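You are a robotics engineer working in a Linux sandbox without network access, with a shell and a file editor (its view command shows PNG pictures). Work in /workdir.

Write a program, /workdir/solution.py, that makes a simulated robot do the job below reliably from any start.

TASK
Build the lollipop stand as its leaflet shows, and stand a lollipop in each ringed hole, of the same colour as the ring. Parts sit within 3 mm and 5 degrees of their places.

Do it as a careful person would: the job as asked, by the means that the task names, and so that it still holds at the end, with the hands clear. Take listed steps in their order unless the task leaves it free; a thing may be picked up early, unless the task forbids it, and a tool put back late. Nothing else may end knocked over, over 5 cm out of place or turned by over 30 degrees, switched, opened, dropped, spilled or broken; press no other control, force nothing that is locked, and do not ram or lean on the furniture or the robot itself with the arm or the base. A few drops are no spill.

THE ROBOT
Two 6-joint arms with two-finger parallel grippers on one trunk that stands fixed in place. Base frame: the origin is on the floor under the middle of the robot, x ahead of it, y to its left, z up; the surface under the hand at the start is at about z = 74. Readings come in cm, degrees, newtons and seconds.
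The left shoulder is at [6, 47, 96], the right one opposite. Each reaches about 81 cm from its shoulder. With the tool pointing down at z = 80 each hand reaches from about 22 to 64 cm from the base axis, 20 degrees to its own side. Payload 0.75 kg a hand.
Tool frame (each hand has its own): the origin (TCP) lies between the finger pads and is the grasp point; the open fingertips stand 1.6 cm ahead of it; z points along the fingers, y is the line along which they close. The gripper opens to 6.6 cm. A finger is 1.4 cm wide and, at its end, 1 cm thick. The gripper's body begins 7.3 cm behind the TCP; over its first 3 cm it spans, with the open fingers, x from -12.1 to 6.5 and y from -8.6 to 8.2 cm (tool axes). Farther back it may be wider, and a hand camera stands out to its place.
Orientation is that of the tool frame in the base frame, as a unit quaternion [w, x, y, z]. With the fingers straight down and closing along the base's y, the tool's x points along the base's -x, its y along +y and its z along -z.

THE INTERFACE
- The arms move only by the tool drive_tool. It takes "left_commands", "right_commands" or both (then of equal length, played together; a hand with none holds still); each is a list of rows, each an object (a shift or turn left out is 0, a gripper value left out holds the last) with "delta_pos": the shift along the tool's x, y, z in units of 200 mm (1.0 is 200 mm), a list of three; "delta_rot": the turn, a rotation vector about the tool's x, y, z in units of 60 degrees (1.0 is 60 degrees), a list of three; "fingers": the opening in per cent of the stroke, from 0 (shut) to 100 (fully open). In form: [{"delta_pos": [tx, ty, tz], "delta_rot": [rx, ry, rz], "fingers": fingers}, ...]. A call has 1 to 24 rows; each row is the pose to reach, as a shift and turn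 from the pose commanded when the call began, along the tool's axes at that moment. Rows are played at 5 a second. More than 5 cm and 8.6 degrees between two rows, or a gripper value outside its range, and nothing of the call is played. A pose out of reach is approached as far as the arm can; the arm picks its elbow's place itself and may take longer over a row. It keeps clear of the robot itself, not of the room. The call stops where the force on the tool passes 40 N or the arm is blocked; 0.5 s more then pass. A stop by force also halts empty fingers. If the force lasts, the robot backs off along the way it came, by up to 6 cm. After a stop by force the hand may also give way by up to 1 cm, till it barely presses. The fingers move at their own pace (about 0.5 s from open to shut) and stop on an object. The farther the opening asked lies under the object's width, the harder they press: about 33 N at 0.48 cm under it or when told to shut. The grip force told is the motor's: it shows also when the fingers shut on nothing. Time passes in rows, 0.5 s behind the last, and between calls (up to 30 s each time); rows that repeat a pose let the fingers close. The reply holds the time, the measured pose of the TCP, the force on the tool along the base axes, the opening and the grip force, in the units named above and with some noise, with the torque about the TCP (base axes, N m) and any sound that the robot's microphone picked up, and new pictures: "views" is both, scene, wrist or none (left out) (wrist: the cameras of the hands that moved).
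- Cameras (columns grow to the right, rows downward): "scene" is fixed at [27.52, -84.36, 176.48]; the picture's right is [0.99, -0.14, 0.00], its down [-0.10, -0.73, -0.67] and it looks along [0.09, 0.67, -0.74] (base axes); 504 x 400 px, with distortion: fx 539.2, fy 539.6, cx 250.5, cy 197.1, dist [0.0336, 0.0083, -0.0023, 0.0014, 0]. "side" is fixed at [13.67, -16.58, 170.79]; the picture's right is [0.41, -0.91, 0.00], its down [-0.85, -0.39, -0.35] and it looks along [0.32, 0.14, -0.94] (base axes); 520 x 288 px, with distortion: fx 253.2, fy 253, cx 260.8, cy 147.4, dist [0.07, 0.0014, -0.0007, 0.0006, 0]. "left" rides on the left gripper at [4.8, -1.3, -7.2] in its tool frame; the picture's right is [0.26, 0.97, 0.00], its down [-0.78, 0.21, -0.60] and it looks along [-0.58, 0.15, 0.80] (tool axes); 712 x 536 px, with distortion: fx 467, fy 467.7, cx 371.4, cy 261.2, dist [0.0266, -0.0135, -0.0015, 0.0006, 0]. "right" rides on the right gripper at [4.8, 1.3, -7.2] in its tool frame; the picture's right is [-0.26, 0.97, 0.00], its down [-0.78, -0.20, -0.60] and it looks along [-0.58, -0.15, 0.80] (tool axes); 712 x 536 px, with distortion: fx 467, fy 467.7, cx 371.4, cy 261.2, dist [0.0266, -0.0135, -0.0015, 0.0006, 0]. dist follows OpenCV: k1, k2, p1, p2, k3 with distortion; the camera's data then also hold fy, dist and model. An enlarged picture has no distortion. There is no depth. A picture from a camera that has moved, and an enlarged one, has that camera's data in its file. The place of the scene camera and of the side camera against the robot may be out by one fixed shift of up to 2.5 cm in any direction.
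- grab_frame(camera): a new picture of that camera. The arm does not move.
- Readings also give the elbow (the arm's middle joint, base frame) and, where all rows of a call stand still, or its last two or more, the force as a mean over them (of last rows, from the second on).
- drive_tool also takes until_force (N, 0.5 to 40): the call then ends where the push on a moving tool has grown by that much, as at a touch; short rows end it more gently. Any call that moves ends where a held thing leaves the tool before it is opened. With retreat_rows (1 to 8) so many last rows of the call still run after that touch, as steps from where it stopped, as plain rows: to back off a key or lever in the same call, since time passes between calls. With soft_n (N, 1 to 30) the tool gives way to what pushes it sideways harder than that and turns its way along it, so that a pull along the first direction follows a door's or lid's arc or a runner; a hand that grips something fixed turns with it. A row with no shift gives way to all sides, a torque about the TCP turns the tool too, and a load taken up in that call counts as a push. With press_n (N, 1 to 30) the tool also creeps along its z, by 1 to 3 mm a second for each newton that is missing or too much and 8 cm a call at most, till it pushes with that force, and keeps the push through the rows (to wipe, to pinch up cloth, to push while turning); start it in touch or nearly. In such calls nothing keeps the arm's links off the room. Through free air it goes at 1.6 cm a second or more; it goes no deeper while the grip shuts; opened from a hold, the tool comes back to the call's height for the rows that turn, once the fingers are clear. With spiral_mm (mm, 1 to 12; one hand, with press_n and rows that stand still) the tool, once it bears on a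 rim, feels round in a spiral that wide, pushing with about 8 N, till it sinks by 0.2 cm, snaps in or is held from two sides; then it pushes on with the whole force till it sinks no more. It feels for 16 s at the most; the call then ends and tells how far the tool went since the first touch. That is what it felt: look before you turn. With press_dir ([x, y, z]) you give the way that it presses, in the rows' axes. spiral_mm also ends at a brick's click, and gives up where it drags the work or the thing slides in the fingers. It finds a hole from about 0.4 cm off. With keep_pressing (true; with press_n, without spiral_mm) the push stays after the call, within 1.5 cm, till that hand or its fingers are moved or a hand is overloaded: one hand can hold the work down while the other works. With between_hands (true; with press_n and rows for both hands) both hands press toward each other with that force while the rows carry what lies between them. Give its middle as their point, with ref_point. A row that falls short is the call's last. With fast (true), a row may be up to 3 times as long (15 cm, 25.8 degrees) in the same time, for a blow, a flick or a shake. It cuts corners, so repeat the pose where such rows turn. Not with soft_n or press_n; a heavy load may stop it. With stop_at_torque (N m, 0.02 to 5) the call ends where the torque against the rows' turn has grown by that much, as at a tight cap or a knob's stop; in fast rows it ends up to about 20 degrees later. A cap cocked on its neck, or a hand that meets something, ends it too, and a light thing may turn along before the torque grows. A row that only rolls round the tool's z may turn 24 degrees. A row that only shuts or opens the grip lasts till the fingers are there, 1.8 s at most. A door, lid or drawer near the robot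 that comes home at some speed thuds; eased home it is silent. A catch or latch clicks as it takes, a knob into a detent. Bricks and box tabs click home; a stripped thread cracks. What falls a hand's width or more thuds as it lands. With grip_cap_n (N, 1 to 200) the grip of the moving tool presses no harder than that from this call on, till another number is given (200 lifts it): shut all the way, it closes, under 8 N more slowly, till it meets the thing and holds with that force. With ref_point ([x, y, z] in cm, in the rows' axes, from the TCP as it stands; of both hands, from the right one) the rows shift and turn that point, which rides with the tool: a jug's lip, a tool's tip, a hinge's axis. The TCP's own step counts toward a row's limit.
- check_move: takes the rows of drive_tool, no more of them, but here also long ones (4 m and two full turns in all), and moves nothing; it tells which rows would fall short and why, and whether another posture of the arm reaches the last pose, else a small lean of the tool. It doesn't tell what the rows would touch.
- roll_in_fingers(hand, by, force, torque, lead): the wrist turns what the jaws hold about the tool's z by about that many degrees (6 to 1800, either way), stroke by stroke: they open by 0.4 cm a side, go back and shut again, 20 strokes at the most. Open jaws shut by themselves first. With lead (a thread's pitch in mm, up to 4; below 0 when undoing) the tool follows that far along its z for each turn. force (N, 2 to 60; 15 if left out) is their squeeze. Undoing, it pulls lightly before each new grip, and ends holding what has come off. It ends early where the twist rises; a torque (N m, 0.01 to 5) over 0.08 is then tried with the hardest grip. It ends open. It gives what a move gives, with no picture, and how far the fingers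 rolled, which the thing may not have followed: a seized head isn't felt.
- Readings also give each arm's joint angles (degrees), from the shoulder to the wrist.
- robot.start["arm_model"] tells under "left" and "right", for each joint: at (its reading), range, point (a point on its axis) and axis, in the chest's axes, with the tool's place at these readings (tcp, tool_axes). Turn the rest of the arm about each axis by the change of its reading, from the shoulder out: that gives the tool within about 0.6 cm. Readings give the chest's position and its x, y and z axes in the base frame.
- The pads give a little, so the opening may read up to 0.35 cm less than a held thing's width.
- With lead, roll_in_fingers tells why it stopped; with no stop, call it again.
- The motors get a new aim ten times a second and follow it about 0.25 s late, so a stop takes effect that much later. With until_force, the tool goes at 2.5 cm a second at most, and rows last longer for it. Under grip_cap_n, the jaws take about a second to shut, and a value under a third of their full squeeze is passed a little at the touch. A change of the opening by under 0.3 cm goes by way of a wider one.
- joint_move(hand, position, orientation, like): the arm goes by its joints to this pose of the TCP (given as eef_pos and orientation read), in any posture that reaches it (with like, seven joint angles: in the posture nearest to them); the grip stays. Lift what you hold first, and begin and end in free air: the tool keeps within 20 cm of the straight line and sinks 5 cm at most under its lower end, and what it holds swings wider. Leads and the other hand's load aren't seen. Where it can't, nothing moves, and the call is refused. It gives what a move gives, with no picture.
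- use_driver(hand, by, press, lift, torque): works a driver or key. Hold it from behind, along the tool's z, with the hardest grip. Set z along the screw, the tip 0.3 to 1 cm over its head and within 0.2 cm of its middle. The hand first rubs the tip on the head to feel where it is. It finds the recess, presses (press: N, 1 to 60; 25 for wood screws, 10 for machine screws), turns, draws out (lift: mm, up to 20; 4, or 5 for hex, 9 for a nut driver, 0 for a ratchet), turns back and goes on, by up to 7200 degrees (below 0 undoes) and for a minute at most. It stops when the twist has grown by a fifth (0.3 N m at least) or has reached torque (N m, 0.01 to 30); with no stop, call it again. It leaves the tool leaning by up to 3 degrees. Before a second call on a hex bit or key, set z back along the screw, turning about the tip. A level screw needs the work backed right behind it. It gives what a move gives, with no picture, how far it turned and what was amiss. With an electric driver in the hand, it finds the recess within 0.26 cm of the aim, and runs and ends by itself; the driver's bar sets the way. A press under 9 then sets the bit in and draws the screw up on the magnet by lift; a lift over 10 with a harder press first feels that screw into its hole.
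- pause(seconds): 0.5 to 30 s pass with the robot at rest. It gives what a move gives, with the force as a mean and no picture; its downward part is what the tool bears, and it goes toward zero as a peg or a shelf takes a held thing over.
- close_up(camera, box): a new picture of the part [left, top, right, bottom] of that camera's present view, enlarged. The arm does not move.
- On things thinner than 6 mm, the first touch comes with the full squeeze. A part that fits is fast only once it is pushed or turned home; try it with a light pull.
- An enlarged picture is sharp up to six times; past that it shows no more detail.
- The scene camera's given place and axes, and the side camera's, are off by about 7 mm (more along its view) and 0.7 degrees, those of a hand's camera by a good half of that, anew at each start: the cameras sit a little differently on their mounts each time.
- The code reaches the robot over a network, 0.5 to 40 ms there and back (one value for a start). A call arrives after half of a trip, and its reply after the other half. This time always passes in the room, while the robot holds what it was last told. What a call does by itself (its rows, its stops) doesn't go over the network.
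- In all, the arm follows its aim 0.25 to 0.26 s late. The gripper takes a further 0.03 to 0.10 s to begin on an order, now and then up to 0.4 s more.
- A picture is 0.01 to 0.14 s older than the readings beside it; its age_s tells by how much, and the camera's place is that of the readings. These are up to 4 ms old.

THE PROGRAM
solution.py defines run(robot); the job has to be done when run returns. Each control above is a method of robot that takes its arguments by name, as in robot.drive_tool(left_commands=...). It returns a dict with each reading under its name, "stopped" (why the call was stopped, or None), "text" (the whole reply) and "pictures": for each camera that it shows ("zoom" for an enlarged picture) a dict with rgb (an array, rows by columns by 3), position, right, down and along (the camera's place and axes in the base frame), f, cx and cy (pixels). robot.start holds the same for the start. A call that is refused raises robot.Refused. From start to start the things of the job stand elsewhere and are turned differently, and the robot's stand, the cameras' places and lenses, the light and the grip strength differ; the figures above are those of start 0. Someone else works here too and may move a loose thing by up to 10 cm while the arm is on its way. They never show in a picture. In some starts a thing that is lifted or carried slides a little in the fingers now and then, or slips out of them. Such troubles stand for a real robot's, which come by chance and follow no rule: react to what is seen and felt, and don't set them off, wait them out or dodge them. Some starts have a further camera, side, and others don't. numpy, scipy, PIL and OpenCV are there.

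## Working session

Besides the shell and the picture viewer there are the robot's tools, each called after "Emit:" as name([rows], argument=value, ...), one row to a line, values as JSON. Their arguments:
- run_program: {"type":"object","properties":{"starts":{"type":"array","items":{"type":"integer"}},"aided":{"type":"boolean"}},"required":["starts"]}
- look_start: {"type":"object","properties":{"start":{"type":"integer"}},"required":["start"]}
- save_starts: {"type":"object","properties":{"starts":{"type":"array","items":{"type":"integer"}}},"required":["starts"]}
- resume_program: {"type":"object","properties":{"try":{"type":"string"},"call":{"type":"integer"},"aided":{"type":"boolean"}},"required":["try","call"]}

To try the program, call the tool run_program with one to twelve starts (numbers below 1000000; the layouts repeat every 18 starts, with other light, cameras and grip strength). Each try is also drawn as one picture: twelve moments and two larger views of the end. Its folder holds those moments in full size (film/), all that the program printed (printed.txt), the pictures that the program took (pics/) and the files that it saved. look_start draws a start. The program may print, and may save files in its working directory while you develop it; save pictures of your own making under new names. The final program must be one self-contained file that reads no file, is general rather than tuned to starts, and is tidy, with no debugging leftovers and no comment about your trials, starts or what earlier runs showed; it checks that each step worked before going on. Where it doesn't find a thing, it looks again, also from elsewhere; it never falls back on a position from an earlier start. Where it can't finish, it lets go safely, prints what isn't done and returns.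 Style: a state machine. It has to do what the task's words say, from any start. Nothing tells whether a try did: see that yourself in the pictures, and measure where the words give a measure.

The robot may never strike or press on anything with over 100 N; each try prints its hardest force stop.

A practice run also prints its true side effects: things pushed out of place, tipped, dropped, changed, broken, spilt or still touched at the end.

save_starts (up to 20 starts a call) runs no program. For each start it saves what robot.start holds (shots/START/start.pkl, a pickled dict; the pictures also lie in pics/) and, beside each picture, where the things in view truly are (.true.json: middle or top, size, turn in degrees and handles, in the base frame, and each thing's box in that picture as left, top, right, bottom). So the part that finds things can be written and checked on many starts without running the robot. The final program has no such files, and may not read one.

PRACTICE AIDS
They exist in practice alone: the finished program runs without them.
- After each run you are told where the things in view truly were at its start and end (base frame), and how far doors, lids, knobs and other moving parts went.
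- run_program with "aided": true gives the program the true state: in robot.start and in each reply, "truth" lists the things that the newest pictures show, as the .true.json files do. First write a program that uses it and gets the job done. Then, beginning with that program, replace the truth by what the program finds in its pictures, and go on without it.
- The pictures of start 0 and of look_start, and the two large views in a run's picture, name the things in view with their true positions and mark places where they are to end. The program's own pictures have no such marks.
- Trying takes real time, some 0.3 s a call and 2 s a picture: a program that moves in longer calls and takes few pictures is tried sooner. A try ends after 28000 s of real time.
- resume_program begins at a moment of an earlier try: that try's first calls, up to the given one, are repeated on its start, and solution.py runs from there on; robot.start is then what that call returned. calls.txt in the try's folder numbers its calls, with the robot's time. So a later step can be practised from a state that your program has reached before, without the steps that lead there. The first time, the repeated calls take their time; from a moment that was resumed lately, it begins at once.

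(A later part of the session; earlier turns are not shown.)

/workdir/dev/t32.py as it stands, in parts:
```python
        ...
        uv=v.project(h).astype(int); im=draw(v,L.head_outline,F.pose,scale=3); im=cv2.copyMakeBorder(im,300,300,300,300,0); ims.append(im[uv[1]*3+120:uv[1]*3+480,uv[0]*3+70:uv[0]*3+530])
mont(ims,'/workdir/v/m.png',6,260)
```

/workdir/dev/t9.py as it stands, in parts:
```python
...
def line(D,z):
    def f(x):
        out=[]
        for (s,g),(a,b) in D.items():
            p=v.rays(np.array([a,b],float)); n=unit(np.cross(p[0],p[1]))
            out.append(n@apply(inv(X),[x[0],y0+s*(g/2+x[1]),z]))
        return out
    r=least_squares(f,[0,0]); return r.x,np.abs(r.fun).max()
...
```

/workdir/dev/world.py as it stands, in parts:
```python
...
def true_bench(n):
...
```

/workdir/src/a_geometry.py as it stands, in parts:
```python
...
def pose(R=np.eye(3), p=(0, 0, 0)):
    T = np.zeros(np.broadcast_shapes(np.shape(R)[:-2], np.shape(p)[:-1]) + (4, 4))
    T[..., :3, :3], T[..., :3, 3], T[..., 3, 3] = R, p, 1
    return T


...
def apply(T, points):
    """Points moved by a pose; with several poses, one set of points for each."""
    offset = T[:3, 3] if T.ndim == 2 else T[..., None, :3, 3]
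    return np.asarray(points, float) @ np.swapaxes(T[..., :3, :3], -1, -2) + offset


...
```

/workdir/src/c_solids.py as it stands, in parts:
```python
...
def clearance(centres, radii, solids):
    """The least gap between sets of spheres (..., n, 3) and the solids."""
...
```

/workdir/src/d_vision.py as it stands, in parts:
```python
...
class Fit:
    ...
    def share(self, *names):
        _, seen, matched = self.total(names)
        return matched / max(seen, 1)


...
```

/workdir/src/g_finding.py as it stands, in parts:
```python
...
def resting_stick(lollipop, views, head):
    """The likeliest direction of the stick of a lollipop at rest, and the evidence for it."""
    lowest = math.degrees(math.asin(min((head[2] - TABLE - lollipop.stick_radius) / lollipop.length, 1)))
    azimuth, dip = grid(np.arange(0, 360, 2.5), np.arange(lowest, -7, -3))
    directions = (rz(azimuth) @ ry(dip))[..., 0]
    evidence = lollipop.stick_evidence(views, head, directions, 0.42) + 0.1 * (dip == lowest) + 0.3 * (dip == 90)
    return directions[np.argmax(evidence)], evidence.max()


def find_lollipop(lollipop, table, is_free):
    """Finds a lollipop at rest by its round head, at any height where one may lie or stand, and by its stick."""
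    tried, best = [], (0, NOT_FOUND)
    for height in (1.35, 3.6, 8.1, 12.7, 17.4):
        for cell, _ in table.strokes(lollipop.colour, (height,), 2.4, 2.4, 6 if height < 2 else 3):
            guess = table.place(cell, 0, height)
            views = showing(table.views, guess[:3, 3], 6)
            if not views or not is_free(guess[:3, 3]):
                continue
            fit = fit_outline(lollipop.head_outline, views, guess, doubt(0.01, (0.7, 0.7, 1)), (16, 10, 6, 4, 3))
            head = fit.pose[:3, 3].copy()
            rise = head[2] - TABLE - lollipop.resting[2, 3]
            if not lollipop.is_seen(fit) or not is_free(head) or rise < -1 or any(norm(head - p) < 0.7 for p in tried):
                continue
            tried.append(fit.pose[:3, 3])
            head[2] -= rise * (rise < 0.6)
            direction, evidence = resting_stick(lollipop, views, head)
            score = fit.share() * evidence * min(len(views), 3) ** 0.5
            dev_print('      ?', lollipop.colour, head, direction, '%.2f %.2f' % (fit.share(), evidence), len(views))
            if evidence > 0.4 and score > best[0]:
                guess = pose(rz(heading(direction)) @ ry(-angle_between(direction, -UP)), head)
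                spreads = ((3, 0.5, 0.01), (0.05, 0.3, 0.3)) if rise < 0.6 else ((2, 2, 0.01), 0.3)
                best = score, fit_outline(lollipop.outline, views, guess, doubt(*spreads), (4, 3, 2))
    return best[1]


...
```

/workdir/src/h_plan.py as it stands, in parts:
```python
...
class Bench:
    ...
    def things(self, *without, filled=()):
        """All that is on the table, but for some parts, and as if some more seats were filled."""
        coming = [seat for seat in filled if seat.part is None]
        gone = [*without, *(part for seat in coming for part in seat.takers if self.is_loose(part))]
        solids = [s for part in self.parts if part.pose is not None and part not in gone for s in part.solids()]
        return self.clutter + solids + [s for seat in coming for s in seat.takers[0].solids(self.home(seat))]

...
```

```bash
cd /workdir; cat src/k_job.py
```

```text
# ---------------------------------------------------------------- the job

MOST_SETBACKS, MOST_LOOKS, MOST_TRIES = 24, 3, 4
SLIDING = (0, 0, 1), (0.3, 0.3, 0)  # how far the stand may have turned and slid on the table
SURVEY = ((-13, 5), (-13, 18), (-12, 32), (1, 34), (12, 34), (22, 30), (11, 18), (12, 5))


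def spread_out(postures, costs, count, taken):
    """Picks postures that are at ease and differ as much as they can, in a short order."""
    scale = np.array([25, 15, 20, 50, 25, 90])
    chosen = []
    for _ in range(count):
        distance = np.min([norm((postures - q) / scale) for q in [taken, *chosen]], 0)
        chosen.append(postures[np.argmax(distance - costs)])
    ordered = [taken]
    while chosen:
        ordered.append(chosen.pop(np.argmin([np.abs(q - ordered[-1]).max() for q in chosen])))
    return ordered[1:]


class Job:
    """The state machine: each state is a method that returns the next one, or raises a Setback."""

    def __init__(self, robot):
        self.arms = [Arm(robot, 'right'), Arm(robot, 'left')]
        self.bench = Bench(self.arms)
        self.base = self.bench.base
        self.chance = np.random.default_rng(0)
        self.is_calibrated = False
        self.views, self.looks = [], 0
        self.move, self.postures, self.tries = None, [], 0

    def work(self, state):
        setbacks = 0
        while state:
            try:
                state = state()
            except Setback as setback:
                print(f'Setback: {setback}.')
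                setbacks += 1
                state = self.recover if setbacks < MOST_SETBACKS else self.finish

    # -- getting about and looking

    def other(self, arm):
        return self.arms[arm is self.arms[0]]

    def obstacles(self, arm):
        """What the arm must keep clear of. Until the table is mapped, it counts as covered with tall things."""
        solids = [self.other(arm).solid()]
        if self.base.pose is None:
            return solids + [ROBOT_BODY, table_top(16), block(WORLD, (50, 120), (-100, 100), (0, TABLE + 30))]
        if self.bench.table is None:
            solids += [block(self.base.pose, (14, 60), (-100, 100), (-3, 26)), table_top(14.5)]
        return solids + self.bench.solids()

    def park(self, arm):
        goal = arm.chain.joints(pose(tool_axes(0, 30, 0), (38, arm.side * 50, TABLE + 32)))
        goal[3:] = 0, 60, np.clip(arm.read[5], -120, 120)
        if np.abs(goal - arm.read)[:3].max() > 8:
            arm.travel(goal, self.obstacles(arm))

    def sight_postures(self, arm, target, distances, leans, rolls=(0, 180), steepest=50):
        poses = np.concatenate([arm.viewpoints(target, d, leans, rolls) for d in distances])
        slant = angle_between((poses @ arm.camera)[:, :3, 3] - target, UP)
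        q, strain, room = arm.rate(poses, self.obstacles(arm) + [table_top(14.5)])
        good = (room > 2) & (slant < steepest)
        return q[good], strain[good], slant[good]

    def look_at(self, arm, target, slant=0):
        """A view of a point from about this far off the vertical, or None if the arm can't get one."""
        q, strain, slants = self.sight_postures(arm, target, (34, 40, 46), np.arange(-15, 76, 10))
        if not len(q):
            return None
        costs = strain + np.abs(slants - slant) / 25 + np.abs(q - arm.read).max(1) / 120
        arm.travel(q[np.argmin(costs)], self.obstacles(arm), FULL_GAP, look=True)
        return arm.view()

    def look_around(self, arm):
        """Looks at each part of the table on the arm's side; each further round goes to other viewpoints."""
        for x, y in SURVEY:
            target = apply(self.base.pose, (x, arm.side * y, -Base.size[2]))
            around = target + [(0, 0, 0), (5, 0, 0), (-5, 0, 0), (0, 5, 0), (0, -5, 0)]
            if np.min(sum(view.shows(around, 45) for view in self.views)) < 3 + 2 * self.looks:
                aside = self.chance.uniform(-4, 4, 3) * [1, 1, 0] * bool(self.looks)
                self.views += filter(None, [self.look_at(arm, target + aside, 15 * self.looks)])

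    def look_at_stand(self, arm):
        """Two views of the stand, from which its place is brought up to date."""
        targets = apply(self.base.pose, [(-3, 0, 4), (-3, 8 * arm.side, 4)])
        views = list(filter(None, [self.look_at(arm, target, slant) for target, slant in zip(targets, (40, 25))]))
        fits = [fit for view in views for fit in [find_board(self.base, view, self.base.pose[2, 3])] if fit]
        if not fits:
            raise Setback('the base is not where it was')
        self.bench.move_stand(self.base, max(fits, key=Fit.matched).pose)
        fit = fit_outline(self.base.outline, views, self.base.pose, doubt(0.01, 0.01) + doubt(*SLIDING), (12, 8, 4, 3))
        self.bench.move_stand(self.base, fit.pose)
        return views

    # -- states: getting to know the table

    def find_base(self):
        def views():
            yield from (arm.view() for arm in self.arms)
            for x, y in ((45, 0), (45, -20), (45, 20), (32, 0), (58, 0)):
                arm = self.arms[y > 0]
                self.park(self.other(arm))
                yield self.look_at(arm, np.array([x, y, TABLE]), self.chance.uniform(0, 30))
        for view in filter(None, views()):
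            fit = find_board(self.base, view, TABLE + Base.size[2])
            if fit:
                self.base.pose = levelled(fit.pose)
                return self.calibrate_arms
        raise Setback('the base is not to be seen')

    def calibrate_arms(self):
        """Each camera views the base from many postures, which tells how far its arm's readings are out."""
        self.views, sightings = [], []
        for arm in self.arms:
            self.park(self.other(arm))
            middle = apply(self.base.pose, (-1.5, 0, 0))
            q, strain, _ = self.sight_postures(arm, middle, (24, 30), np.arange(-10, 71, 10), range(-135, 181, 45), 40)
            for goal in spread_out(q, 0.7 * strain, 8, arm.read) if len(q) else ():
                arm.travel(goal, self.obstacles(arm), look=True)
                self.views.append(arm.view())
                fit = find_board(self.base, self.views[-1], self.base.pose[2, 3])
                if fit:
                    sightings.append((self.views[-1], fit))
            if sum(view.arm == arm.name for view, _ in sightings) < 4:
                raise Setback(f'the {arm.name} camera has too few views of the base')
            self.base.pose, misfits = calibrate(self.arms, sightings, self.base.pose)
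            dev_print(arm.name, misfits, arm.errors, self.base.pose[:3, 3], heading(self.base.pose[:3, 0]))
            if np.median(misfits) > 3:
                raise Setback(f'the views of the {arm.name} camera disagree')
            for view in self.views:
                viewer = self.arms[view.arm == 'left']
                view.at = viewer.chain.tool(view.joints) @ viewer.camera
            self.look_around(arm)
        self.is_calibrated = True
        return self.find_parts

    def survey(self):
        for arm in self.arms:
            self.park(self.other(arm))
            if not self.views:
                self.views = self.look_at_stand(arm)
                self.bench.check_seats(self.views)
            self.look_around(arm)
        return self.find_parts

    def find_parts(self):
        self.bench.find_parts(self.views)
        self.looks += 1
        if self.bench.missing() and self.looks < MOST_LOOKS:
            return self.survey
        self.views, self.looks = [], 0
        return self.choose

    # -- states: moving one part

    def choose(self):
        self.move, self.postures, self.tries = None, [], 0
        if all(seat.part for seat in self.bench.seats):
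            return self.inspect
        move = self.bench.next_move()
        if not move < NO_MOVE:
            raise Setback('no part that is next in turn can be reached')
        self.move = move
        return self.approach

    def approach(self):
        """Brings the open fingers before the part and takes a close look at it."""
        move = self.move
        arm, part, tool = move.arm, move.part, move.part.pose @ inv(move.held)
        self.park(self.other(arm))
        arm.travel(arm.joints(tool @ shift(z=-APPROACH)), self.obstacles(arm), move.hold.opening)
        arm.arrive(tool @ shift(z=-3), -2 * tool[:3, 2], look=True)
        hinge = pose(p=part.pose[:3, 3])
        fit = part.refit([arm.view()], part.pose, doubt((0.7, 0.7, 8), (0.4, 0.4, 0.1), inv(part.pose) @ hinge), hinge)
        if not part.is_seen(fit):
            raise Setback(f'the {part.name} is not where it was')
        part.pose = fit.pose
        return self.grasp

    def grasp(self):
        move = self.move
        arm, part, tool = move.arm, move.part, move.part.pose @ inv(move.held)
        for _ in range(3):
            arm.arrive(tool, -2.5 * tool[:3, 2])
            if norm(arm.tool[:3, 3] - tool[:3, 3]) < 0.2:
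                break
        arm.set_gap(0)
        dev_print('     gap', arm.gap, 'miss', arm.tool[:3, 3] - tool[:3, 3])
        if not move.hold.is_filled(arm.gap):
            raise Setback(f'the fingers missed the {part.name}')
        part.pose = None
        self.carry_as(move.held)
        arm.slide(shift(z=LIFT) @ arm.tool, look=True)
        self.measure_held([arm.view()], (2, 4, 2), (0.3, 0.1, 0.3))
        return self.carry

    def carry_as(self, held):
        spheres = self.move.part.spheres()
        self.move.held = held
        self.move.arm.load = np.column_stack([apply(held, spheres[:, :3]), spheres[:, 3]])

    def measure_held(self, views, turn, slide):
        """Finds how the part sits in the fingers, between which it may have turned and slid by about so much."""
        arm, part, held = self.move.arm, self.move.part, self.move.held
        fit = part.refit(views, arm.tool @ held, doubt(turn, slide, inv(held) @ shift(z=PAD)),
                         arm.tool @ pose(rx(-90), PAD * UP))
        if not self.move.hold.is_filled(arm.gap) or fit.matched() < 10:
            raise Setback(f'the {part.name} is not in the hand as it was')
        self.carry_as(inv(arm.tool) @ fit.pose)
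        return fit

    def carry(self):
        move = self.move
        arm, height = move.arm, 2.5 + move.part.depth * bool(move.seat)
        arm.travel(arm.joints(shift(z=height) @ move.goal @ inv(move.held)), self.obstacles(arm), look=not move.seat)
        return self.line_up if move.seat else self.lay_down

    def lay_down(self):
        move = self.move
        self.measure_held([move.arm.view()], (2, 4, 2), (0.3, 0.1, 0.3))
        move.arm.arrive(shift(z=0.1) @ move.goal @ inv(move.held), 2 * UP)
        return self.release

    def line_up(self):
        """Measures where the part and its seat are, and holds it over the seat."""
        move = self.move
        self.tries += 1
        if self.tries > MOST_TRIES:
            raise Setback(f'the {move.part.name} does not go into its seat')
        if isinstance(move.part, Lollipop):
            self.sight_tip()
        else:
            move.arm.arrive(shift(z=move.part.depth + 1.0) @ move.goal @ inv(move.held), 1.5 * UP, look=True)
            self.measure_held([move.arm.view()], (1, 4, 1), (0.3, 0.05, 0.3))
            self.postures = self.postures or self.lookouts()
            self.measure_held(self.watch(2), 2, 0.3)
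        for _ in range(5):
            move.arm.arrive(shift(z=move.part.depth + 0.6) @ move.goal @ inv(move.held), 1.5 * UP)
            dev_note(self, 'hover')
            if norm(self.offsets()[:, :2]).max() < 0.12:
                break
        return self.insert

    def sight_tip(self):
        """Measures a lollipop and its hole by the hand's own camera, with the tip showing against the ring."""
        move = self.move
        arm, part = move.arm, move.part

        def from_hole(tool):
            eye, mouth = (tool @ arm.camera)[:3, 3], self.mouths()[0]
            ray = apply(tool @ move.held, -part.length * UP) - eye
            return eye + ray * (mouth[2] - eye[2]) / ray[2] - mouth

        for _ in range(4):
            tool = shift(z=part.depth + 1.5) @ move.goal @ inv(move.held)
            beside = 0.9 * unit(tool[:3, 1] * [1, 1, 0]) * np.sign(arm.camera[1, 3])
            arm.arrive(pose(p=beside - from_hole(tool)) @ tool, 1.5 * UP, look=True)
            view = arm.view()
            fit = self.measure_held([view], (2, 4, 2), (0.3, 0.05, 0.3))
            self.anchor(view, True)
            dev_print('     tip at', from_hole(arm.tool), 'beside', beside, 'pitch %.1f' % pitch(-move.held[:3, 2]), move.held[:3, 3])
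            if fit.matched('tip') >= 4 and norm(from_hole(arm.tool) - beside) < 0.3:
                return
        raise Setback(f'the tip of the {part.name} is not to be seen')

    def lookouts(self):
        """Two postures from which the free hand's camera sees the seat and the held part from different sides."""
        move = self.move
        arm, watcher, board = move.arm, self.other(move.arm), move.seat.board
        mouths = self.mouths()
        target = mouths.mean(0) + UP
        poses = np.concatenate([watcher.viewpoints(target, d, np.arange(-30, 91, 10), range(-135, 181, 45))
                                for d in (21, 27, 34)])
        eyes = (poses @ watcher.camera)[:, :3, 3]
        slant = angle_between(eyes - target, UP)
        poses, eyes, slant = (values[(slant > 25) & (slant < 72)] for values in (poses, eyes, slant))
        tool = move.goal @ inv(move.held)
        sweep = [arm.solid(arm.joints(T)) for T in (tool, tool @ shift(z=-APPROACH))]
        q, strain, room = watcher.rate(poses, self.obstacles(watcher) + sweep)
        good = room > 3
        q, poses, eyes, costs = q[good], poses[good], eyes[good], strain[good] + ((slant[good] - 52) / 25) ** 2
        if not len(q):
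            raise Setback(f'the {watcher.name} camera has no view of the seat')
        blockers = [Cloud(*arm.spheres(arm.read, load=NO_LOAD)), *self.bench.things(board)]
        rim = apply(board.pose, np.vstack([edge.points[::12] for edge in board.edges]))
        outline = apply(arm.tool, arm.load[:, :3])
        outline = outline[norm(outline - arm.tool[:3, 3]) > 2.5]
        held = move.part.solids(arm.tool @ move.held)
        sights = (mouths + 0.5 * UP, blockers, 3), (rim, blockers + held, 5), (outline, blockers, 3)
        for points, solids, weight in sights:
            costs += weight * (1 - np.mean(is_in_sight(eyes, points, solids) & watcher.pictures(poses, points), 1))
        costs += (norm(eyes - target) / 30) ** 2
        apart = angle_between((eyes - target)[:, None], eyes - target)
        pairs = costs[:, None] + costs + (np.maximum(45 - apart, 0) / 15) ** 2 + cdist(q, q, 'chebyshev') / 200
        return list(q[list(np.unravel_index(np.argmin(pairs), pairs.shape))])

    def watch(self, count):
        """Views from so many of the lookouts, the nearest first."""
        watcher, views = self.other(self.move.arm), []
        for q in sorted(self.postures, key=lambda q: np.abs(q - watcher.read).max())[:count]:
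            if np.abs(q - watcher.read).max() > 4:
                watcher.travel(q, self.obstacles(watcher), FULL_GAP, look=True)
            views.append(self.anchor(watcher.view(), not views))
        return views

    def anchor(self, view, may_have_slid):
        """Sets a view right by the seat's board, after bringing the stand's place up to date if it may have slid."""
        board = self.move.seat.board
        covariance = doubt(0.15, 0.08) + may_have_slid * doubt(*SLIDING)
        fit = fit_outline(board.outline, [view], board.pose, covariance, (24, 14, 8, 4, 3), 1.2)
        if fit.matched(*board.rings) < 18:
            raise Setback(f'the {board.name} is not where it was')
        if may_have_slid:
            self.move.goal = self.bench.move_stand(board, fit.pose) @ self.move.goal
        view.at = board.pose @ inv(fit.pose) @ view.at
        return view

    def mouths(self):
        return apply(self.move.seat.board.pose, self.move.seat.mouths)

    def offsets(self):
        """How far the held part is from home, at each point where it goes into its seat."""
        move = self.move
        return apply(move.arm.tool @ move.held @ inv(move.goal), self.mouths()) - self.mouths()

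    def insert(self):
        """Lowers the part into its seat, with a light push and a wiggle where it catches."""
        move = self.move
        arm, part, tool, mouth = move.arm, move.part, move.goal @ inv(move.held), self.mouths().mean(0)
        arm.arrive(shift(z=part.depth - 0.4) @ tool, 1.5 * UP, learn=0)
        dev_note(self, 'entry')
        arm.bear(shift(z=part.depth / 3 + part.drop) @ tool, np.zeros((2, 3)), mouth)
        dev_note(self, 'half')
        for down, sideways in part.pushes:
            wiggle = rz(np.arange(0, 720 * bool(sideways), 60))[:, :, 0] * sideways
            arm.bear(shift(z=part.drop) @ tool, np.vstack([wiggle, np.zeros((2, 3))]) - down * UP, mouth)
            dev_note(self, f'push {down}')
            if self.offsets()[:, 2].max() < 0.1 + 2 * part.drop:
                break
        if self.offsets()[:, 2].max() > 0.5 + part.drop:
            arm.slide(shift(z=part.depth + 1.5 - self.offsets()[:, 2].min()) @ arm.tool)
            return self.line_up
        arm.bear(arm.tool, np.zeros((2, 3)), mouth)
        return self.release

    def release(self):
        move = self.move
        arm = move.arm
        move.part.pose, arm.load = move.goal, NO_LOAD
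        arm.set_gap(move.hold.release)
        arm.slide(arm.tool @ shift(z=-APPROACH), look=bool(move.seat))
        return self.check if move.seat else self.choose

    def check(self):
        move = self.move
        move.seat.part = move.part
        if not self.bench.is_home(move.seat, [move.arm.view(), *self.watch(1)]):
            raise Setback(f'the {move.part.name} is not in its seat')
        return self.choose

    # -- states: putting things right, and ending

    def recover(self):
        """Gets the hands clear after a setback. A part that is still held is carried on; else all is found anew."""
        move = self.move
        if not self.is_calibrated:
            return self.find_base
        if move and len(move.arm.load) and move.hold.is_filled(move.arm.gap):
            self.back_off(move.arm, shift(z=3) @ move.arm.tool)
            return self.regain
        if move:
            self.move, move.arm.load = None, NO_LOAD
            self.bench.failures.append(move)
            move.arm.set_gap(move.hold.opening)
            self.back_off(move.arm, move.arm.tool @ shift(z=-3))
        self.views = []
        return self.survey

    def back_off(self, arm, tool):
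        if np.isfinite(arm.strain(arm.chain.joints(tool))) and tool[2, 3] < TABLE + 30:
            arm.slide(tool)

    def regain(self):
        """Finds the stand and the held part anew. After too many tries the part is laid down, to be taken afresh."""
        move, bench = self.move, self.bench
        self.tries += 1
        if self.tries <= MOST_TRIES:
            self.look_at_stand(self.other(move.arm))
            self.measure_held([move.arm.view()], (2, 8, 2), (0.6, 0.05, 0.6))
        self.park(self.other(move.arm))
        take, onward = Take(move.arm, move.part, move.hold, move.held[None], np.zeros(1)), NO_MOVE
        if move.seat and (self.tries <= MOST_TRIES or move.part.resting is None):
            onward, self.tries = bench.setting(take, move.seat, bench.solids()), self.tries % MOST_TRIES
        if not onward < NO_MOVE and move.part.resting is not None:
            bench.failures.append(move)
            onward = bench.laying(take, *bench.spots(move.part))
        if not onward < NO_MOVE:
            onward = bench.letting_go(move)
        if not onward < NO_MOVE:
            raise Setback(f'there is no place for the {move.part.name}')
        self.move, self.postures = onward, []
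        return self.carry

    def inspect(self):
        arm = self.arms[self.chance.integers(2)]
        self.park(self.other(arm))
        self.views = self.look_at_stand(arm)
        return self.finish if self.bench.check_seats(self.views) else self.survey

    def finish(self):
        """Lets go of what is still held, takes the hands clear and tells what is not done."""
        for arm in self.arms:
            with contextlib.suppress(Setback):
                if len(arm.load):
                    move = self.bench.letting_go(self.move)
                    if move < NO_MOVE:
                        arm.travel(arm.joints(move.goal @ inv(move.held)), self.obstacles(arm))
                    arm.load = NO_LOAD
                    arm.set_gap(move.hold.release)
                    self.back_off(arm, arm.tool @ shift(z=-APPROACH))
                self.park(arm)
        empty = [seat.name for seat in self.bench.seats if seat.part is None]
        print('Not in place: ' + ', '.join(empty) + '.' if empty else 'The stand is built and filled.')


def run(robot):
    job = Job(robot)
    job.work(job.find_base)
```

```bash
cd /workdir/dev; cat build.sh; cat hook.py; cat t33.py; cat t23.py; cat world.py; cat t27.py; cat t17.py
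```

```text
#!/bin/sh
# usage: build.sh [final | extra files]
cd /workdir
if [ "$1" = final ]; then cat src/*.py > solution.py; else cat src/*.py dev/hook.py "$@" > solution.py; fi
python3 -m py_compile solution.py


# ================================================================ development hook
import pickle, time, traceback, os, sys
np.set_printoptions(precision=2, suppress=True, linewidth=220)
DEV = dict(calls=0, pics={}, views=[], log=[], t0=time.time(), last=None)
class Tap:
    def __init__(self, robot):
        self._robot = robot; self.Refused = robot.Refused; self.start = robot.start
        self._note(self.start)
    def _note(self, r):
        if 'clock' in r: DEV['last'] = r
        if r.get('truth'): DEV['truth'] = r['truth']
        for c, p in (r.get('pictures') or {}).items():
            p['id'] = (c, DEV['pics'].get(c, 0)); DEV['pics'][c] = p['id'][1] + 1
    def __getattr__(self, name):
        f = getattr(self._robot, name)
        def call(**kw):
            r = f(**kw); DEV['calls'] += 1; self._note(r)
            DEV['log'].append((DEV['calls'], name, kw, {k: v for k, v in r.items() if k not in ('pictures', 'text')}))
            for k in r:
                if 'reach' in k or k == 'heard' or 'short' in k: print('  !!', DEV['calls'] + DEV['base_calls'], k, r[k])
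            return r
        return call
_view_init = View.__init__
def _init(self, picture, at, gains=None, mount=None, gap=None):
    _view_init(self, picture, at, gains, mount, gap)
    self.id, self.gains, self.call = picture.get('id'), gains, DEV['calls']
    DEV['views'].append(self)
    for v in DEV['views'][:-60]:
        if not getattr(v, 'kept', 0) and sys.getrefcount(v) < 5: v.rgb = v.clear = v.tint = None
View.__init__ = _init
def _dump():
    pickle.dump([dict(id=v.id, at=v.at, gains=v.gains, mount=v.mount, gap=v.gap, arm=v.arm, joints=v.joints, call=v.call) for v in DEV['views']], open('views.pkl', 'wb'))
    pickle.dump(DEV['log'], open('log.pkl', 'wb'))
_run = run
def run(robot):
    try:
        (dev_run if 'dev_run' in globals() else _run)(Tap(robot))
    except Exception:
        print('EXCEPTION', ''.join(traceback.format_exc().splitlines(True)[-5:]))
    finally:
        _dump(); print('real %.0f s, cpu %.0f s' % (time.time() - DEV['t0'], time.process_time()))

import io, base64, zlib
class _P(pickle.Pickler):
    def persistent_id(self, o):
        if isinstance(o, Tap): return ('robot',)
        if isinstance(o, View): return ('none',)
        if isinstance(o, dict) and o and all(isinstance(v, tuple) and len(v) == 2 and getattr(v[1], 'ndim', 0) == 3 for v in o.values()): return ('none',)
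        if o is NOT_FOUND: return ('class', 'NOT_FOUND')
        if isinstance(o, type) and globals().get(o.__name__) is o: return ('class', o.__name__)
        if o is NO_MOVE: return ('class', 'NO_MOVE')
        if isinstance(o, dict) and 'rgb' in o: return ('none',)
class _U(pickle.Unpickler):
    def persistent_load(self, p):
        return self.robot if p[0] == 'robot' else globals()[p[1]] if p[0] == 'class' else None
def _thaw(data, robot):
    u = _U(io.BytesIO(zlib.decompress(data))); u.robot = robot
    return u.load()
def _freeze(job, name):
    f = io.BytesIO(); _P(f).dump((job, name)); return zlib.compress(f.getvalue())
DEV['states'] = []; DEV['fits'] = []; DEV['base_calls'] = 0
def _wrap_state(name):
    f = getattr(Job, name)
    def state(self):
        DEV['job'] = self
        m = self.move; k = DEV['calls'] + DEV['base_calls']
        DEV['states'].append((k, name, _freeze(self, name)))
        print('[%d %.0fs] %s' % (k, DEV['last']['clock'], name), (m.part.name, m.arm.name, round(float(m.cost), 1), 'seat' if m.seat else m.goal[:2, 3]) if name == 'approach' else '')
        if DEV.get('stop') and DEV['stop'](self, name): return None
        out = f(self)
        if name == 'find_parts': print('   ', '; '.join('%s %s' % (p.name.split()[0], 'MISSING' if p.pose is None else p.pose[:3, 3].round(1)) for p in self.bench.parts if self.bench.is_loose(p)))
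        return out
    state.__name__ = name
    setattr(Job, name, state)
for _n in 'find_base calibrate_arms survey find_parts choose approach grasp carry lay_down line_up insert release check recover regain inspect finish'.split():
    if hasattr(Job, _n): _wrap_state(_n)
def _logged(f):
    def g(outline, views, guess, *a, **k):
        DEV['depth'] = DEV.get('depth', 0) + 1
        try: F = f(outline, views, guess, *a, **k)
        finally: DEV['depth'] -= 1
        if not DEV['depth'] and DEV['states'] and DEV['states'][-1][1] not in ('find_base', 'calibrate_arms', 'find_parts', 'survey'):
            o = getattr(outline, '__self__', None)
            DEV['fits'].append(dict(call=DEV['calls'] + DEV['base_calls'], state=DEV['states'][-1][1], kind=type(o).__name__, name=getattr(o, 'name', '?'), views=[(v.id, v.at) for v in views], guess=guess, pose=F.pose, counts=F.counts))
            d = to_twist(inv(guess) @ F.pose)
            if DEV.get('loud', 1): print('     fit%d' % (len(DEV['fits']) - 1), getattr(o, 'name', '?'), 'turn', d[:3].round(1), 'move', F.pose[:3, 3] - guess[:3, 3], ' '.join('%s %d/%d' % (n, c[2], c[1]) for n, c in sorted(F.counts.items()) if c[1]))
        return F
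    return g
fit_outline = _logged(fit_outline)
for _c in (Part, Lollipop):
    _c.refit = (lambda f: lambda self, *a: _logged(lambda o, *b: f(self, *b))(self.outline, *a))(_c.refit)
dev_print = print
def dev_note(job, what):
    m = job.move; a = m.arm; r = DEV['last']; d = to_twist(inv(m.goal) @ a.tool @ m.held)
    print('    ', what, 'off', job.offsets().ravel(), 'turn', (m.goal[:3, :3] @ d[:3]).round(1), 'F', r[a.name + '_wrist_force'], 'dq', a.command - a.read, 'gap', a.gap)
_play = Arm.play
def _play_logged(self, path, *a, **k):
    try: return _play(self, path, *a, **k)
    finally: DEV['log'][-1][3]['cmd'] = (self.name, self.command, self.read)
Arm.play = _play_logged
_dump0 = _dump
def _dump():
    _dump0(); pickle.dump(DEV['states'], open('states.pkl', 'wb')); pickle.dump(DEV['fits'], open('fits.pkl', 'wb'))
from t17 import *
import devlib
LOUD=len(sys.argv)>1
if not LOUD: devlib.dev_print=lambda *a:None
else: devlib.dev_print=lambda *a:print(*a) if a[1] in sys.argv[2:] else None
def bench_of(run):
    V,T,B,W=survey(run); b=Bench([]); b.base.pose=B; t0=time.time(); b.find_parts(V); return b,T,W,time.time()-t0
if __name__=='__main__':
  for run in (sys.argv[1:2] or RUNS+['012_start1','012_start8']):
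    b,T,W,dt=bench_of(run); out=[]
    for p in b.parts[1:]:
        if p.pose is None: out.append(p.name.split()[0]+' MISSING'); continue
        name={'post':'stand post','shelf':'stand shelf','sign':'lollipop sign'}.get(p.name,p.name); c=apply(p.pose,(0,0,{'post':0,'shelf':-.9,'sign':4.45}.get(p.name,-3.1)))
        e=min([c-apply(W,t['centre']) for t in T if t['name']==name],key=norm,default=np.full(3,np.nan))
        if not norm(e)<.3: out.append('%s %s tilt %.0f'%(p.name.split()[0],e,angle_between(p.pose[:3,2],UP)))
    print(run,'%.1fs'%dt,'; '.join(out))
from world import *
def dry(b,verbose=True):
    out=[]
    for k in range(30):
        if all(s.part for s in b.seats): break
        t0=time.time(); m=b.next_move()
        if not m<NO_MOVE: print('   STUCK',[s.name for s in b.seats if not s.part]); break
        if verbose: print('  %-16s'%m.part.name,m.part.pose[:2,3].round(),say(m),'h%d'%m.part.holds.index(m.hold),'%.1fs'%(time.time()-t0))
        out.append(m.part.name[:3]+('' if m.seat else '*')+m.arm.name[0]+'%.0f'%m.cost)
        m.part.pose=m.goal
        if m.seat: m.seat.part=m.part
    print(' '.join(out))
if __name__=='__main__':
  for n in map(int,sys.argv[1:]):
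    b=true_bench(n); print('==',n,b.base.pose[:2,3],end=' '); dry(b,len(sys.argv)<4)
from devlib import *
class Fake:
    def __init__(s,n): s.start=shot(n)
def true_bench(n):
    T=truth(n); R=Fake(n); arms=[Arm(R,'right'),Arm(R,'left')]; b=Bench(arms)
    by={t['name']:t for t in T}
    b.base.pose=pose(rz(by['stand base']['yaw']+90),by['stand base']['centre'][:2]+[76.6])
    t=by['stand shelf']; b.shelf.pose=pose(rz(t['yaw']+90),t['centre'][:2]+[75.8])
    t=by['lollipop sign']; b.sign.pose=pose(rz(t['yaw']+90)@ry(2),t['centre'])@shift(z=-4.45)
    for p,t in zip(b.posts,[t for t in T if t['name']=='stand post']): p.pose=pose(p=t['centre'])
    for L in b.lollipops:
        t=by.get(L.name)
        if t: L.pose=pose(rz(t['yaw']+90)@ry(-t['tilt']),t['centre'])@shift(z=3.1)
        else: print('no truth for',L.name)
    b.table=TableMap(b.base.pose); B=b.base.pose
    def blk(t,h): return block(pose(rz(t['yaw']),t['centre'][:2]+[74]),(-t['size'][0]/2,t['size'][0]/2),(-t['size'][1]/2,t['size'][1]/2),(0,h))
    if 'parts holder' not in by:
        t=by['lollipop sign']; by['parts holder']=dict(centre=list(np.array(t['centre'])+rz(t['yaw']+90)@[-4.7,0,0]),size=[15,14,2],yaw=t['yaw'])
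    if 'lollipop holder' not in by: by['lollipop holder']=dict(centre=list(B[:3,3]+[0,21.5,0]),size=[11.2,24,2],yaw=-90)
    b.clutter=[blk(by['parts holder'],2.05),blk(by['lollipop holder'],2.05),block(B,(-11,11),(36,60),(-2.6,1.9)),block(B@pose(ry(25),(16.5,0,-2.6)),(0,30),(-21.5,21.5),(0,31))]
    b.marked=block(B,(-13,13),(-70,-34),(-2.6,-2.6))
    return b
def say(m):
    if not m.cost<np.inf: return '-'
    P=m.part.pose@inv(m.held); Q=m.goal@inv(m.held)
    f=lambda T:'az%4.0f ln%3.0f'%(heading(-T[:3,1])-90 if 0 else heading(np.cross(UP,T[:3,1])),np.degrees(np.arcsin(np.clip(T[:3,2]@unit(np.cross(UP,T[:3,1])),-1,1))))
    return '%s %.1f [%s > %s]%s'%(m.arm.name[0],m.cost,f(P),f(Q),'' if m.seat else ' to %s h%.0f'%(m.goal[:2,3].round(),heading(-m.goal[:3,2])))
from devlib import *
import zlib,io
class U(pickle.Unpickler):
    def persistent_load(s,p): return globals()[p[1]] if p[0]=='class' else None
def state(run,call,name=None):
    S=[s for s in pickle.load(open(f'/workdir/runs/{run}/states.pkl','rb')) if s[0]==call and name in (None,s[1])][0]
    return U(io.BytesIO(zlib.decompress(S[2]))).load()[0]
if __name__=='__main__':
  for call in (164,193):
    j=state('017_start8',call); m=j.move; a=m.arm; w=j.other(a)
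    c,r=a.spheres(a.read,load=NO_LOAD); print(call,a.name,a.read,w.read,'tool',a.tool[:3,3],a.tool[:3,2],a.tool[:3,1],'w',w.tool[:3,3],w.tool[:3,2])
    g=w.solid().distance(c)-r; print(' watcher',g.min(),np.argmin(g),c[np.argmin(g)])
    for p in j.bench.parts:
        if p.pose is not None:
            g=np.min([s.distance(c)-r for s in p.solids()],0)
            if g.min()<3: print(' ',p.name,g.min().round(2),hand_spheres(a.gap)[np.argmin(g)] if np.argmin(g)<len(hand_spheres(1)) else 'link')
from devlib import *
import re
def survey(run):
    V=[open_view(d) for d in run_views(run)]; V=[v for v in V if v.call>0]
    s=int(run.split('start')[1]); T=truth(s%18)
    txt=open(f'/workdir/runs/{run}/printed.txt').read(); m=re.search(r'left .*\[([^\]]*)\] (\S+)\n',txt)
    B=pose(rz(float(m[2])),[float(x) for x in m[1].split()]); Bt=shift(*[t for t in T if t['name']=='stand base'][0]['centre'][:2],76.6)
    return V,T,B,B@inv(Bt)
RUNS=sorted(os.path.basename(f) for f in glob.glob('/workdir/runs/01[01]_*'))
if __name__=='__main__':
  for run in RUNS:
    V,T,B,W=survey(run); base=Base('b'); base.pose=B; shelf=Shelf('s'); t0=time.time()
    F=[F for v in V for F in [find_board(shelf,v,75.8)] if F]; shelf.pose=max(F,key=lambda f:f.matched()).pose
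    tr={t['name']:apply(W,t['centre']) for t in T}
    print(run,len(V),'shelf',len(F),apply(shelf.pose,(0,0,-.9))-tr['stand shelf'],'%.1fs'%(time.time()-t0))
    for c in list(base.rings)+list(shelf.rings)+['brown']:
        L=Lollipop(c); t0=time.time(); F=find_lollipop(L,V,base.solids()+shelf.solids())
        if not F: print('   ',c,'NOT FOUND'); continue
        cols=np.array([v.colours_at(F.pose[:3,3]+np.random.normal(0,.4,(30,3)))[0] for v in showing(V,F.pose[:3,3])]).reshape(-1,3); col=np.median(cols,0)
        e=apply(F.pose,(0,0,-3.1))-tr.get(L.name,np.nan)
        if norm(e)>.35 or c in('brown','orange') or F.share('stick')<.5: print('   ',c,e,'z %.2f tilt %.0f'%(F.pose[2,3],angle_between(F.pose[:3,2],UP)),'head %.2f stick %.2f'%(F.share('head'),F.share('stick')),col,np.array(hue_saturation(col)),'%.1fs'%(time.time()-t0))
```

View /workdir/start0/pics/000_scene.png

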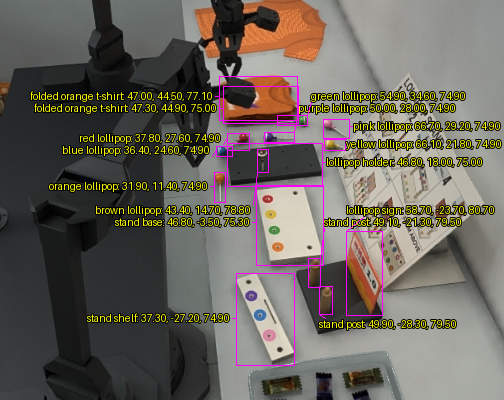

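```bash
cd /workdir; python3 - <<'E'
p='src/g_finding.py'; s=open(p).read()
s=s.replace("+ 0.1 * (dip == lowest) + 0.3 * (dip == 90)","+ 0.2 * (dip == lowest) + 0.3 * (dip == 90)")
s=s.replace("2.4, 2.4, 6 if height < 2 else 3):","2.4, 2.4, 8 if height < 10 else 3):")
s=s.replace("score = fit.share() * evidence * min(len(views), 3) ** 0.5","score = fit.share() * evidence * min(len(views), 3) ** 0.5 * (0.6 if height > 10 else 1)")
open(p,'w').write(s)
E
dev/build.sh; cd dev; cat devlib.py; time python3 t33.py
```

```text
import json, pickle, glob, os, sys, time
for _f in sorted(glob.glob('/workdir/src/*.py')):
    exec(compile(open(_f).read(), _f, 'exec'))
from mont import mont
np.set_printoptions(precision=2,suppress=True,linewidth=200)
def load(f):
    d=json.load(open(f[:-4]+'.json')); d['rgb']=cv2.imread(f)[:,:,::-1].copy(); return d
def rpose(r,h):
    w,x,y,z=r[h+'_orientation']
    return pose(Rotation.from_quat([x,y,z,w]).as_matrix(),r[h+'_eef_pos'])
def bgr(v): return np.clip(v.rgb,0,255).astype(np.uint8)[:,:,::-1].copy()
def ortho(v,T,x0,x1,y0,y1,s,z=0):
    xs=np.arange(x1,x0,-1/s); ys=np.arange(y1,y0,-1/s)
    Y,X=np.meshgrid(ys,xs)
    uv=v.project(apply(T,np.stack([X,Y,np.full_like(X,z)],-1))).astype(np.float32)
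    return cv2.remap(bgr(v),uv[...,0],uv[...,1],cv2.INTER_CUBIC)
def draw(v,outline,T,im=None,reach=2,scale=1):
    im=cv2.resize(bgr(v),None,fx=scale,fy=scale,interpolation=cv2.INTER_CUBIC) if im is None else im
    L=inv(v.at)@T
    for e in [e for e in outline(inv(L)[:3,3]) if len(e.points)]:
        px,n,seen,found=seek_edge(v,L,e,reach); uv=v.pixels(apply(L,e.points))
        for p,o,s,f in zip(uv,px,seen,found):
            c=(0,255,0) if f and np.linalg.norm(p-o)<1.2 else (0,0,255) if s else (255,0,0)
            if np.abs(p).max()<3000: cv2.circle(im,tuple(np.round(((p+.5)*scale-.5)*8).astype(int)),8,c,-1,cv2.LINE_AA,3)
    return im
def last_run(): return sorted(glob.glob('/workdir/runs/*'))[-1]
def shot(s): return pickle.load(open(f'/workdir/shots/{s}/start.pkl','rb'))
def truth(s):
    T={}
    for f in glob.glob(f'/workdir/shots/{s}/pics/*.true.json'):
        for t in json.load(open(f))['things']: T[(t['name'],tuple(t['centre']))]=t
    return list(T.values())
def run_views(run):
    run=f'/workdir/runs/{run}'; out=[]
    for d in pickle.load(open(run+'/views.pkl','rb')):
        d['file']=sorted(glob.glob(f"{run}/pics/*_{d['id'][0]}.png"))[d['id'][1]]; out.append(d)
    return out
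def open_view(d):
    v=View(load(d['file']),d['at'],d['gains'],d['mount'],d['gap']); v.arm,v.joints,v.file,v.call=d['arm'],d['joints'],d['file'],d['call']; return v
dev_print = print
010_start0 14.3s blue [0.27 0.01 0.14] tilt 82
010_start10 12.2s red [-0.1  -0.15  0.37] tilt 87
011_start1 15.8s 
011_start13 15.6s purple [ 0.1   0.03 -0.41] tilt 81
011_start17 14.3s red [-0.14 -0.05 -0.36] tilt 81
011_start2 16.7s purple [-0.29  0.11  0.06] tilt 81; red [ 0.02  0.3  -0.02] tilt 81; brown [-0.01  0.19 -0.28] tilt 2
011_start3 17.1s 
011_start4 18.3s purple [-0.13  0.1   0.61] tilt 96
011_start6 21.9s pink [ 0.26 -0.07 -0.41] tilt 81
011_start7 19.4s 
012_start1 19.0s 
012_start8 19.7s 
real	3m33.981s
user	3m31.623s
sys	0m2.432s
```

```bash
cd /workdir/dev; sed -i 's/TableMap(b.base.pose)/TableMap(b.base.pose,[])/' world.py; (timeout 550 python3 t23.py 0 1 2 3 4 5 6 7 8 > /tmp/p1.txt 2>&1 &  timeout 550 python3 t23.py 9 10 11 12 13 14 15 16 17 > /tmp/p2.txt 2>&1; wait); cat /tmp/p1.txt /tmp/p2.txt
```

```text
== 0 [46.8 -3.5]    STUCK ['green lollipop']
ora*l9 posr1 posr1 sher1 sigr1 pinl2 blul1 purl3 orar1 yell4 red*l6 redl1
== 1 [46.8  1.5] pur*r7 yel*l7 posr2 posr1 shel1 sigr1 pin*l7 pinr1 blul4 purr1 oral1 grel2 yell1 red*l7 redl1
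== 2 [46.8 -8.5]    STUCK ['pink lollipop', 'orange lollipop', 'green lollipop', 'yellow lollipop', 'red lollipop']
red*l8 posr1 posr1 sher1 sigr1 blu*l7 blur1 purl0
== 3 [41.8 -3.5] pur*l7 gre*r8 posr1 posr1 sher1 sigr1 pinl2 blu*l7 blur1 purl1 orar2 grer1 yell4 redl4
== 4 [41.8 -3.5] ora*l8 gre*r7 posr1 posr1 sher1 sigr1 pinl2 blu*l7 blur1 purl1 oral1 grer1 yell2 red*l6 redl1
== 5 [46.8  1.5]    STUCK ['purple lollipop', 'orange lollipop', 'green lollipop', 'yellow lollipop', 'red lollipop']
yel*l7 posr2 posr1 shel2 sigr1 pinl3 blul1
== 6 [46.8  1.5]    STUCK ['red lollipop']
pin*l7 posr2 posr1 sher3 sigr1 pinl1 blul2 purl5 oral2 grel1 yel*l6 yell1
== 7 [46.8  1.5]    STUCK ['green lollipop']
yel*l8 posr2 posr1 sher2 sigr1 pinl1 blul1 pur*l7 purl1 ora*l6 orar1 yell1 redl3
== 8 [46.8 -8.5] pin*r10 blu*l9 posr1 posr1 sher1 sigr1 pinr1 blul1 purr1 oral3 gre*l7 grer1 yell2 redl3
== 9 [41.8  1.5]    STUCK ['blue lollipop', 'purple lollipop', 'orange lollipop', 'green lollipop', 'yellow lollipop', 'red lollipop']
pin*l8 gre*l8 red*r9 posr1 posr1 shel1 sigr1 pinl1
== 10 [51.8 -3.5]    STUCK ['orange lollipop']
pur*l8 yel*r9 red*l10 posr2 posr1 sher3 sigr3 pinl2 blul1 purl1 grer1 yelr1 redl1
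== 11 [46.8 -8.5]    STUCK ['pink lollipop', 'purple lollipop', 'orange lollipop', 'green lollipop', 'yellow lollipop', 'red lollipop']
blu*l11 ora*r11 yel*l11 red*r7 posr1 posr1 sher1 sigr1 blur1
== 12 [46.8  1.5]    STUCK ['green lollipop', 'yellow lollipop']
posr2 posr1 shel1 sigr1 pinl1 blu*l6 blur1 purl1 oral2 red*l6 redl1
== 13 [46.8 -8.5]    STUCK ['purple lollipop', 'orange lollipop', 'green lollipop', 'yellow lollipop', 'red lollipop']
yel*l10 posr1 posr1 sher1 sigr1 pinr1 blul2
== 14 [46.8 -8.5]    STUCK ['orange lollipop']
pin*l13 red*l10 posr1 posr1 sher1 sigr1 pinl4 blur0 purl3 grel1 yel*l7 yelr1 redl1
== 15 [46.8 -8.5] gre*l10 yel*r7 posr1 posr1 sher1 sigr1 pin*l8 pinr1 blur0 pur*l6 purr1 ora*l6 orar1 grel1 yelr1 redl3
== 16 [46.8 -8.5] pin*l14 pur*r8 gre*r7 yel*l10 posr1 posr1 sher1 sigr1 pinl4 blul1 purr1 oral3 grer1 yell1 redl1
== 17 [46.8 -8.5]    STUCK ['blue lollipop', 'orange lollipop', 'green lollipop', 'yellow lollipop', 'red lollipop']
pin*r8 pur*l10 gre*r11 posr1 posr1 sher1 sigr1 pinr1 purl1
```

```bash
cd /workdir/dev; cat > t34.py <<'E'
from world import *
def plan_view(b,name,extra=()):
    s=8; im=np.full((60*s,120*s,3),255,np.uint8)
    def px(p): return (int((60-p[1])*s),int((75-p[0])*s))
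    X,Y=np.meshgrid(75-np.arange(60*s)/s,60-np.arange(120*s)/s,indexing='ij')
    for z,col in ((74.5,(200,200,200)),(80,(160,160,160))):
        P=np.stack([X,Y,0*X+z],-1)[::2,::2]
        m=clearance(P[...,None,:],0,b.things())<0.05
        im[cv2.resize(np.uint8(m),im.shape[1::-1])>0]=col
    C=dict(red=(0,0,255),orange=(0,140,255),yellow=(0,220,220),green=(0,180,0),blue=(255,100,0),purple=(200,0,130),pink=(200,120,255),brown=(30,60,110))
    for L in b.lollipops:
        if L.pose is not None:
            cv2.line(im,px(L.pose[:3,3]),px(apply(L.pose,(0,0,-7.5))),C[L.colour],2); cv2.circle(im,px(L.pose[:3,3]),int(1.35*s),C[L.colour],-1)
    for a in b.arms: cv2.circle(im,px(a.chain.shoulder),10,(0,0,0),2)
    cv2.putText(im,name,(10,30),0,1,(0,0,0),2)
    return im
if __name__=='__main__':
    ims=[plan_view(true_bench(n),str(n))[:, :640] for n in range(18)]
    ims=[cv2.resize(i,None,fx=.6,fy=.6,interpolation=cv2.INTER_AREA) for i in ims]; ims+= [ims[0]*0]*2
    cv2.imwrite('/workdir/v/m.png',np.vstack([np.hstack(ims[k:k+5]) for k in range(0,20,5)]))
    b=true_bench(0); print([a.chain.shoulder for a in b.arms], b.arms[0].chain.upper,b.arms[0].chain.fore,b.arms[0].chain.hand,b.arms[0].chain.low,b.arms[0].chain.high,b.arms[0].chain.bend)
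E
rm -f ../v/m.png; python3 t34.py
```

```text
[array([  6.  , -46.99,  95.99]), array([ 6.  , 47.01, 95.99])] 30.589458968736277 29.99596306171882 19.974428652654872 [-175. -104.    2. -175. -105. -175.] [175.  70. 178. 175. 126. 175.] 11.221046341014988
```

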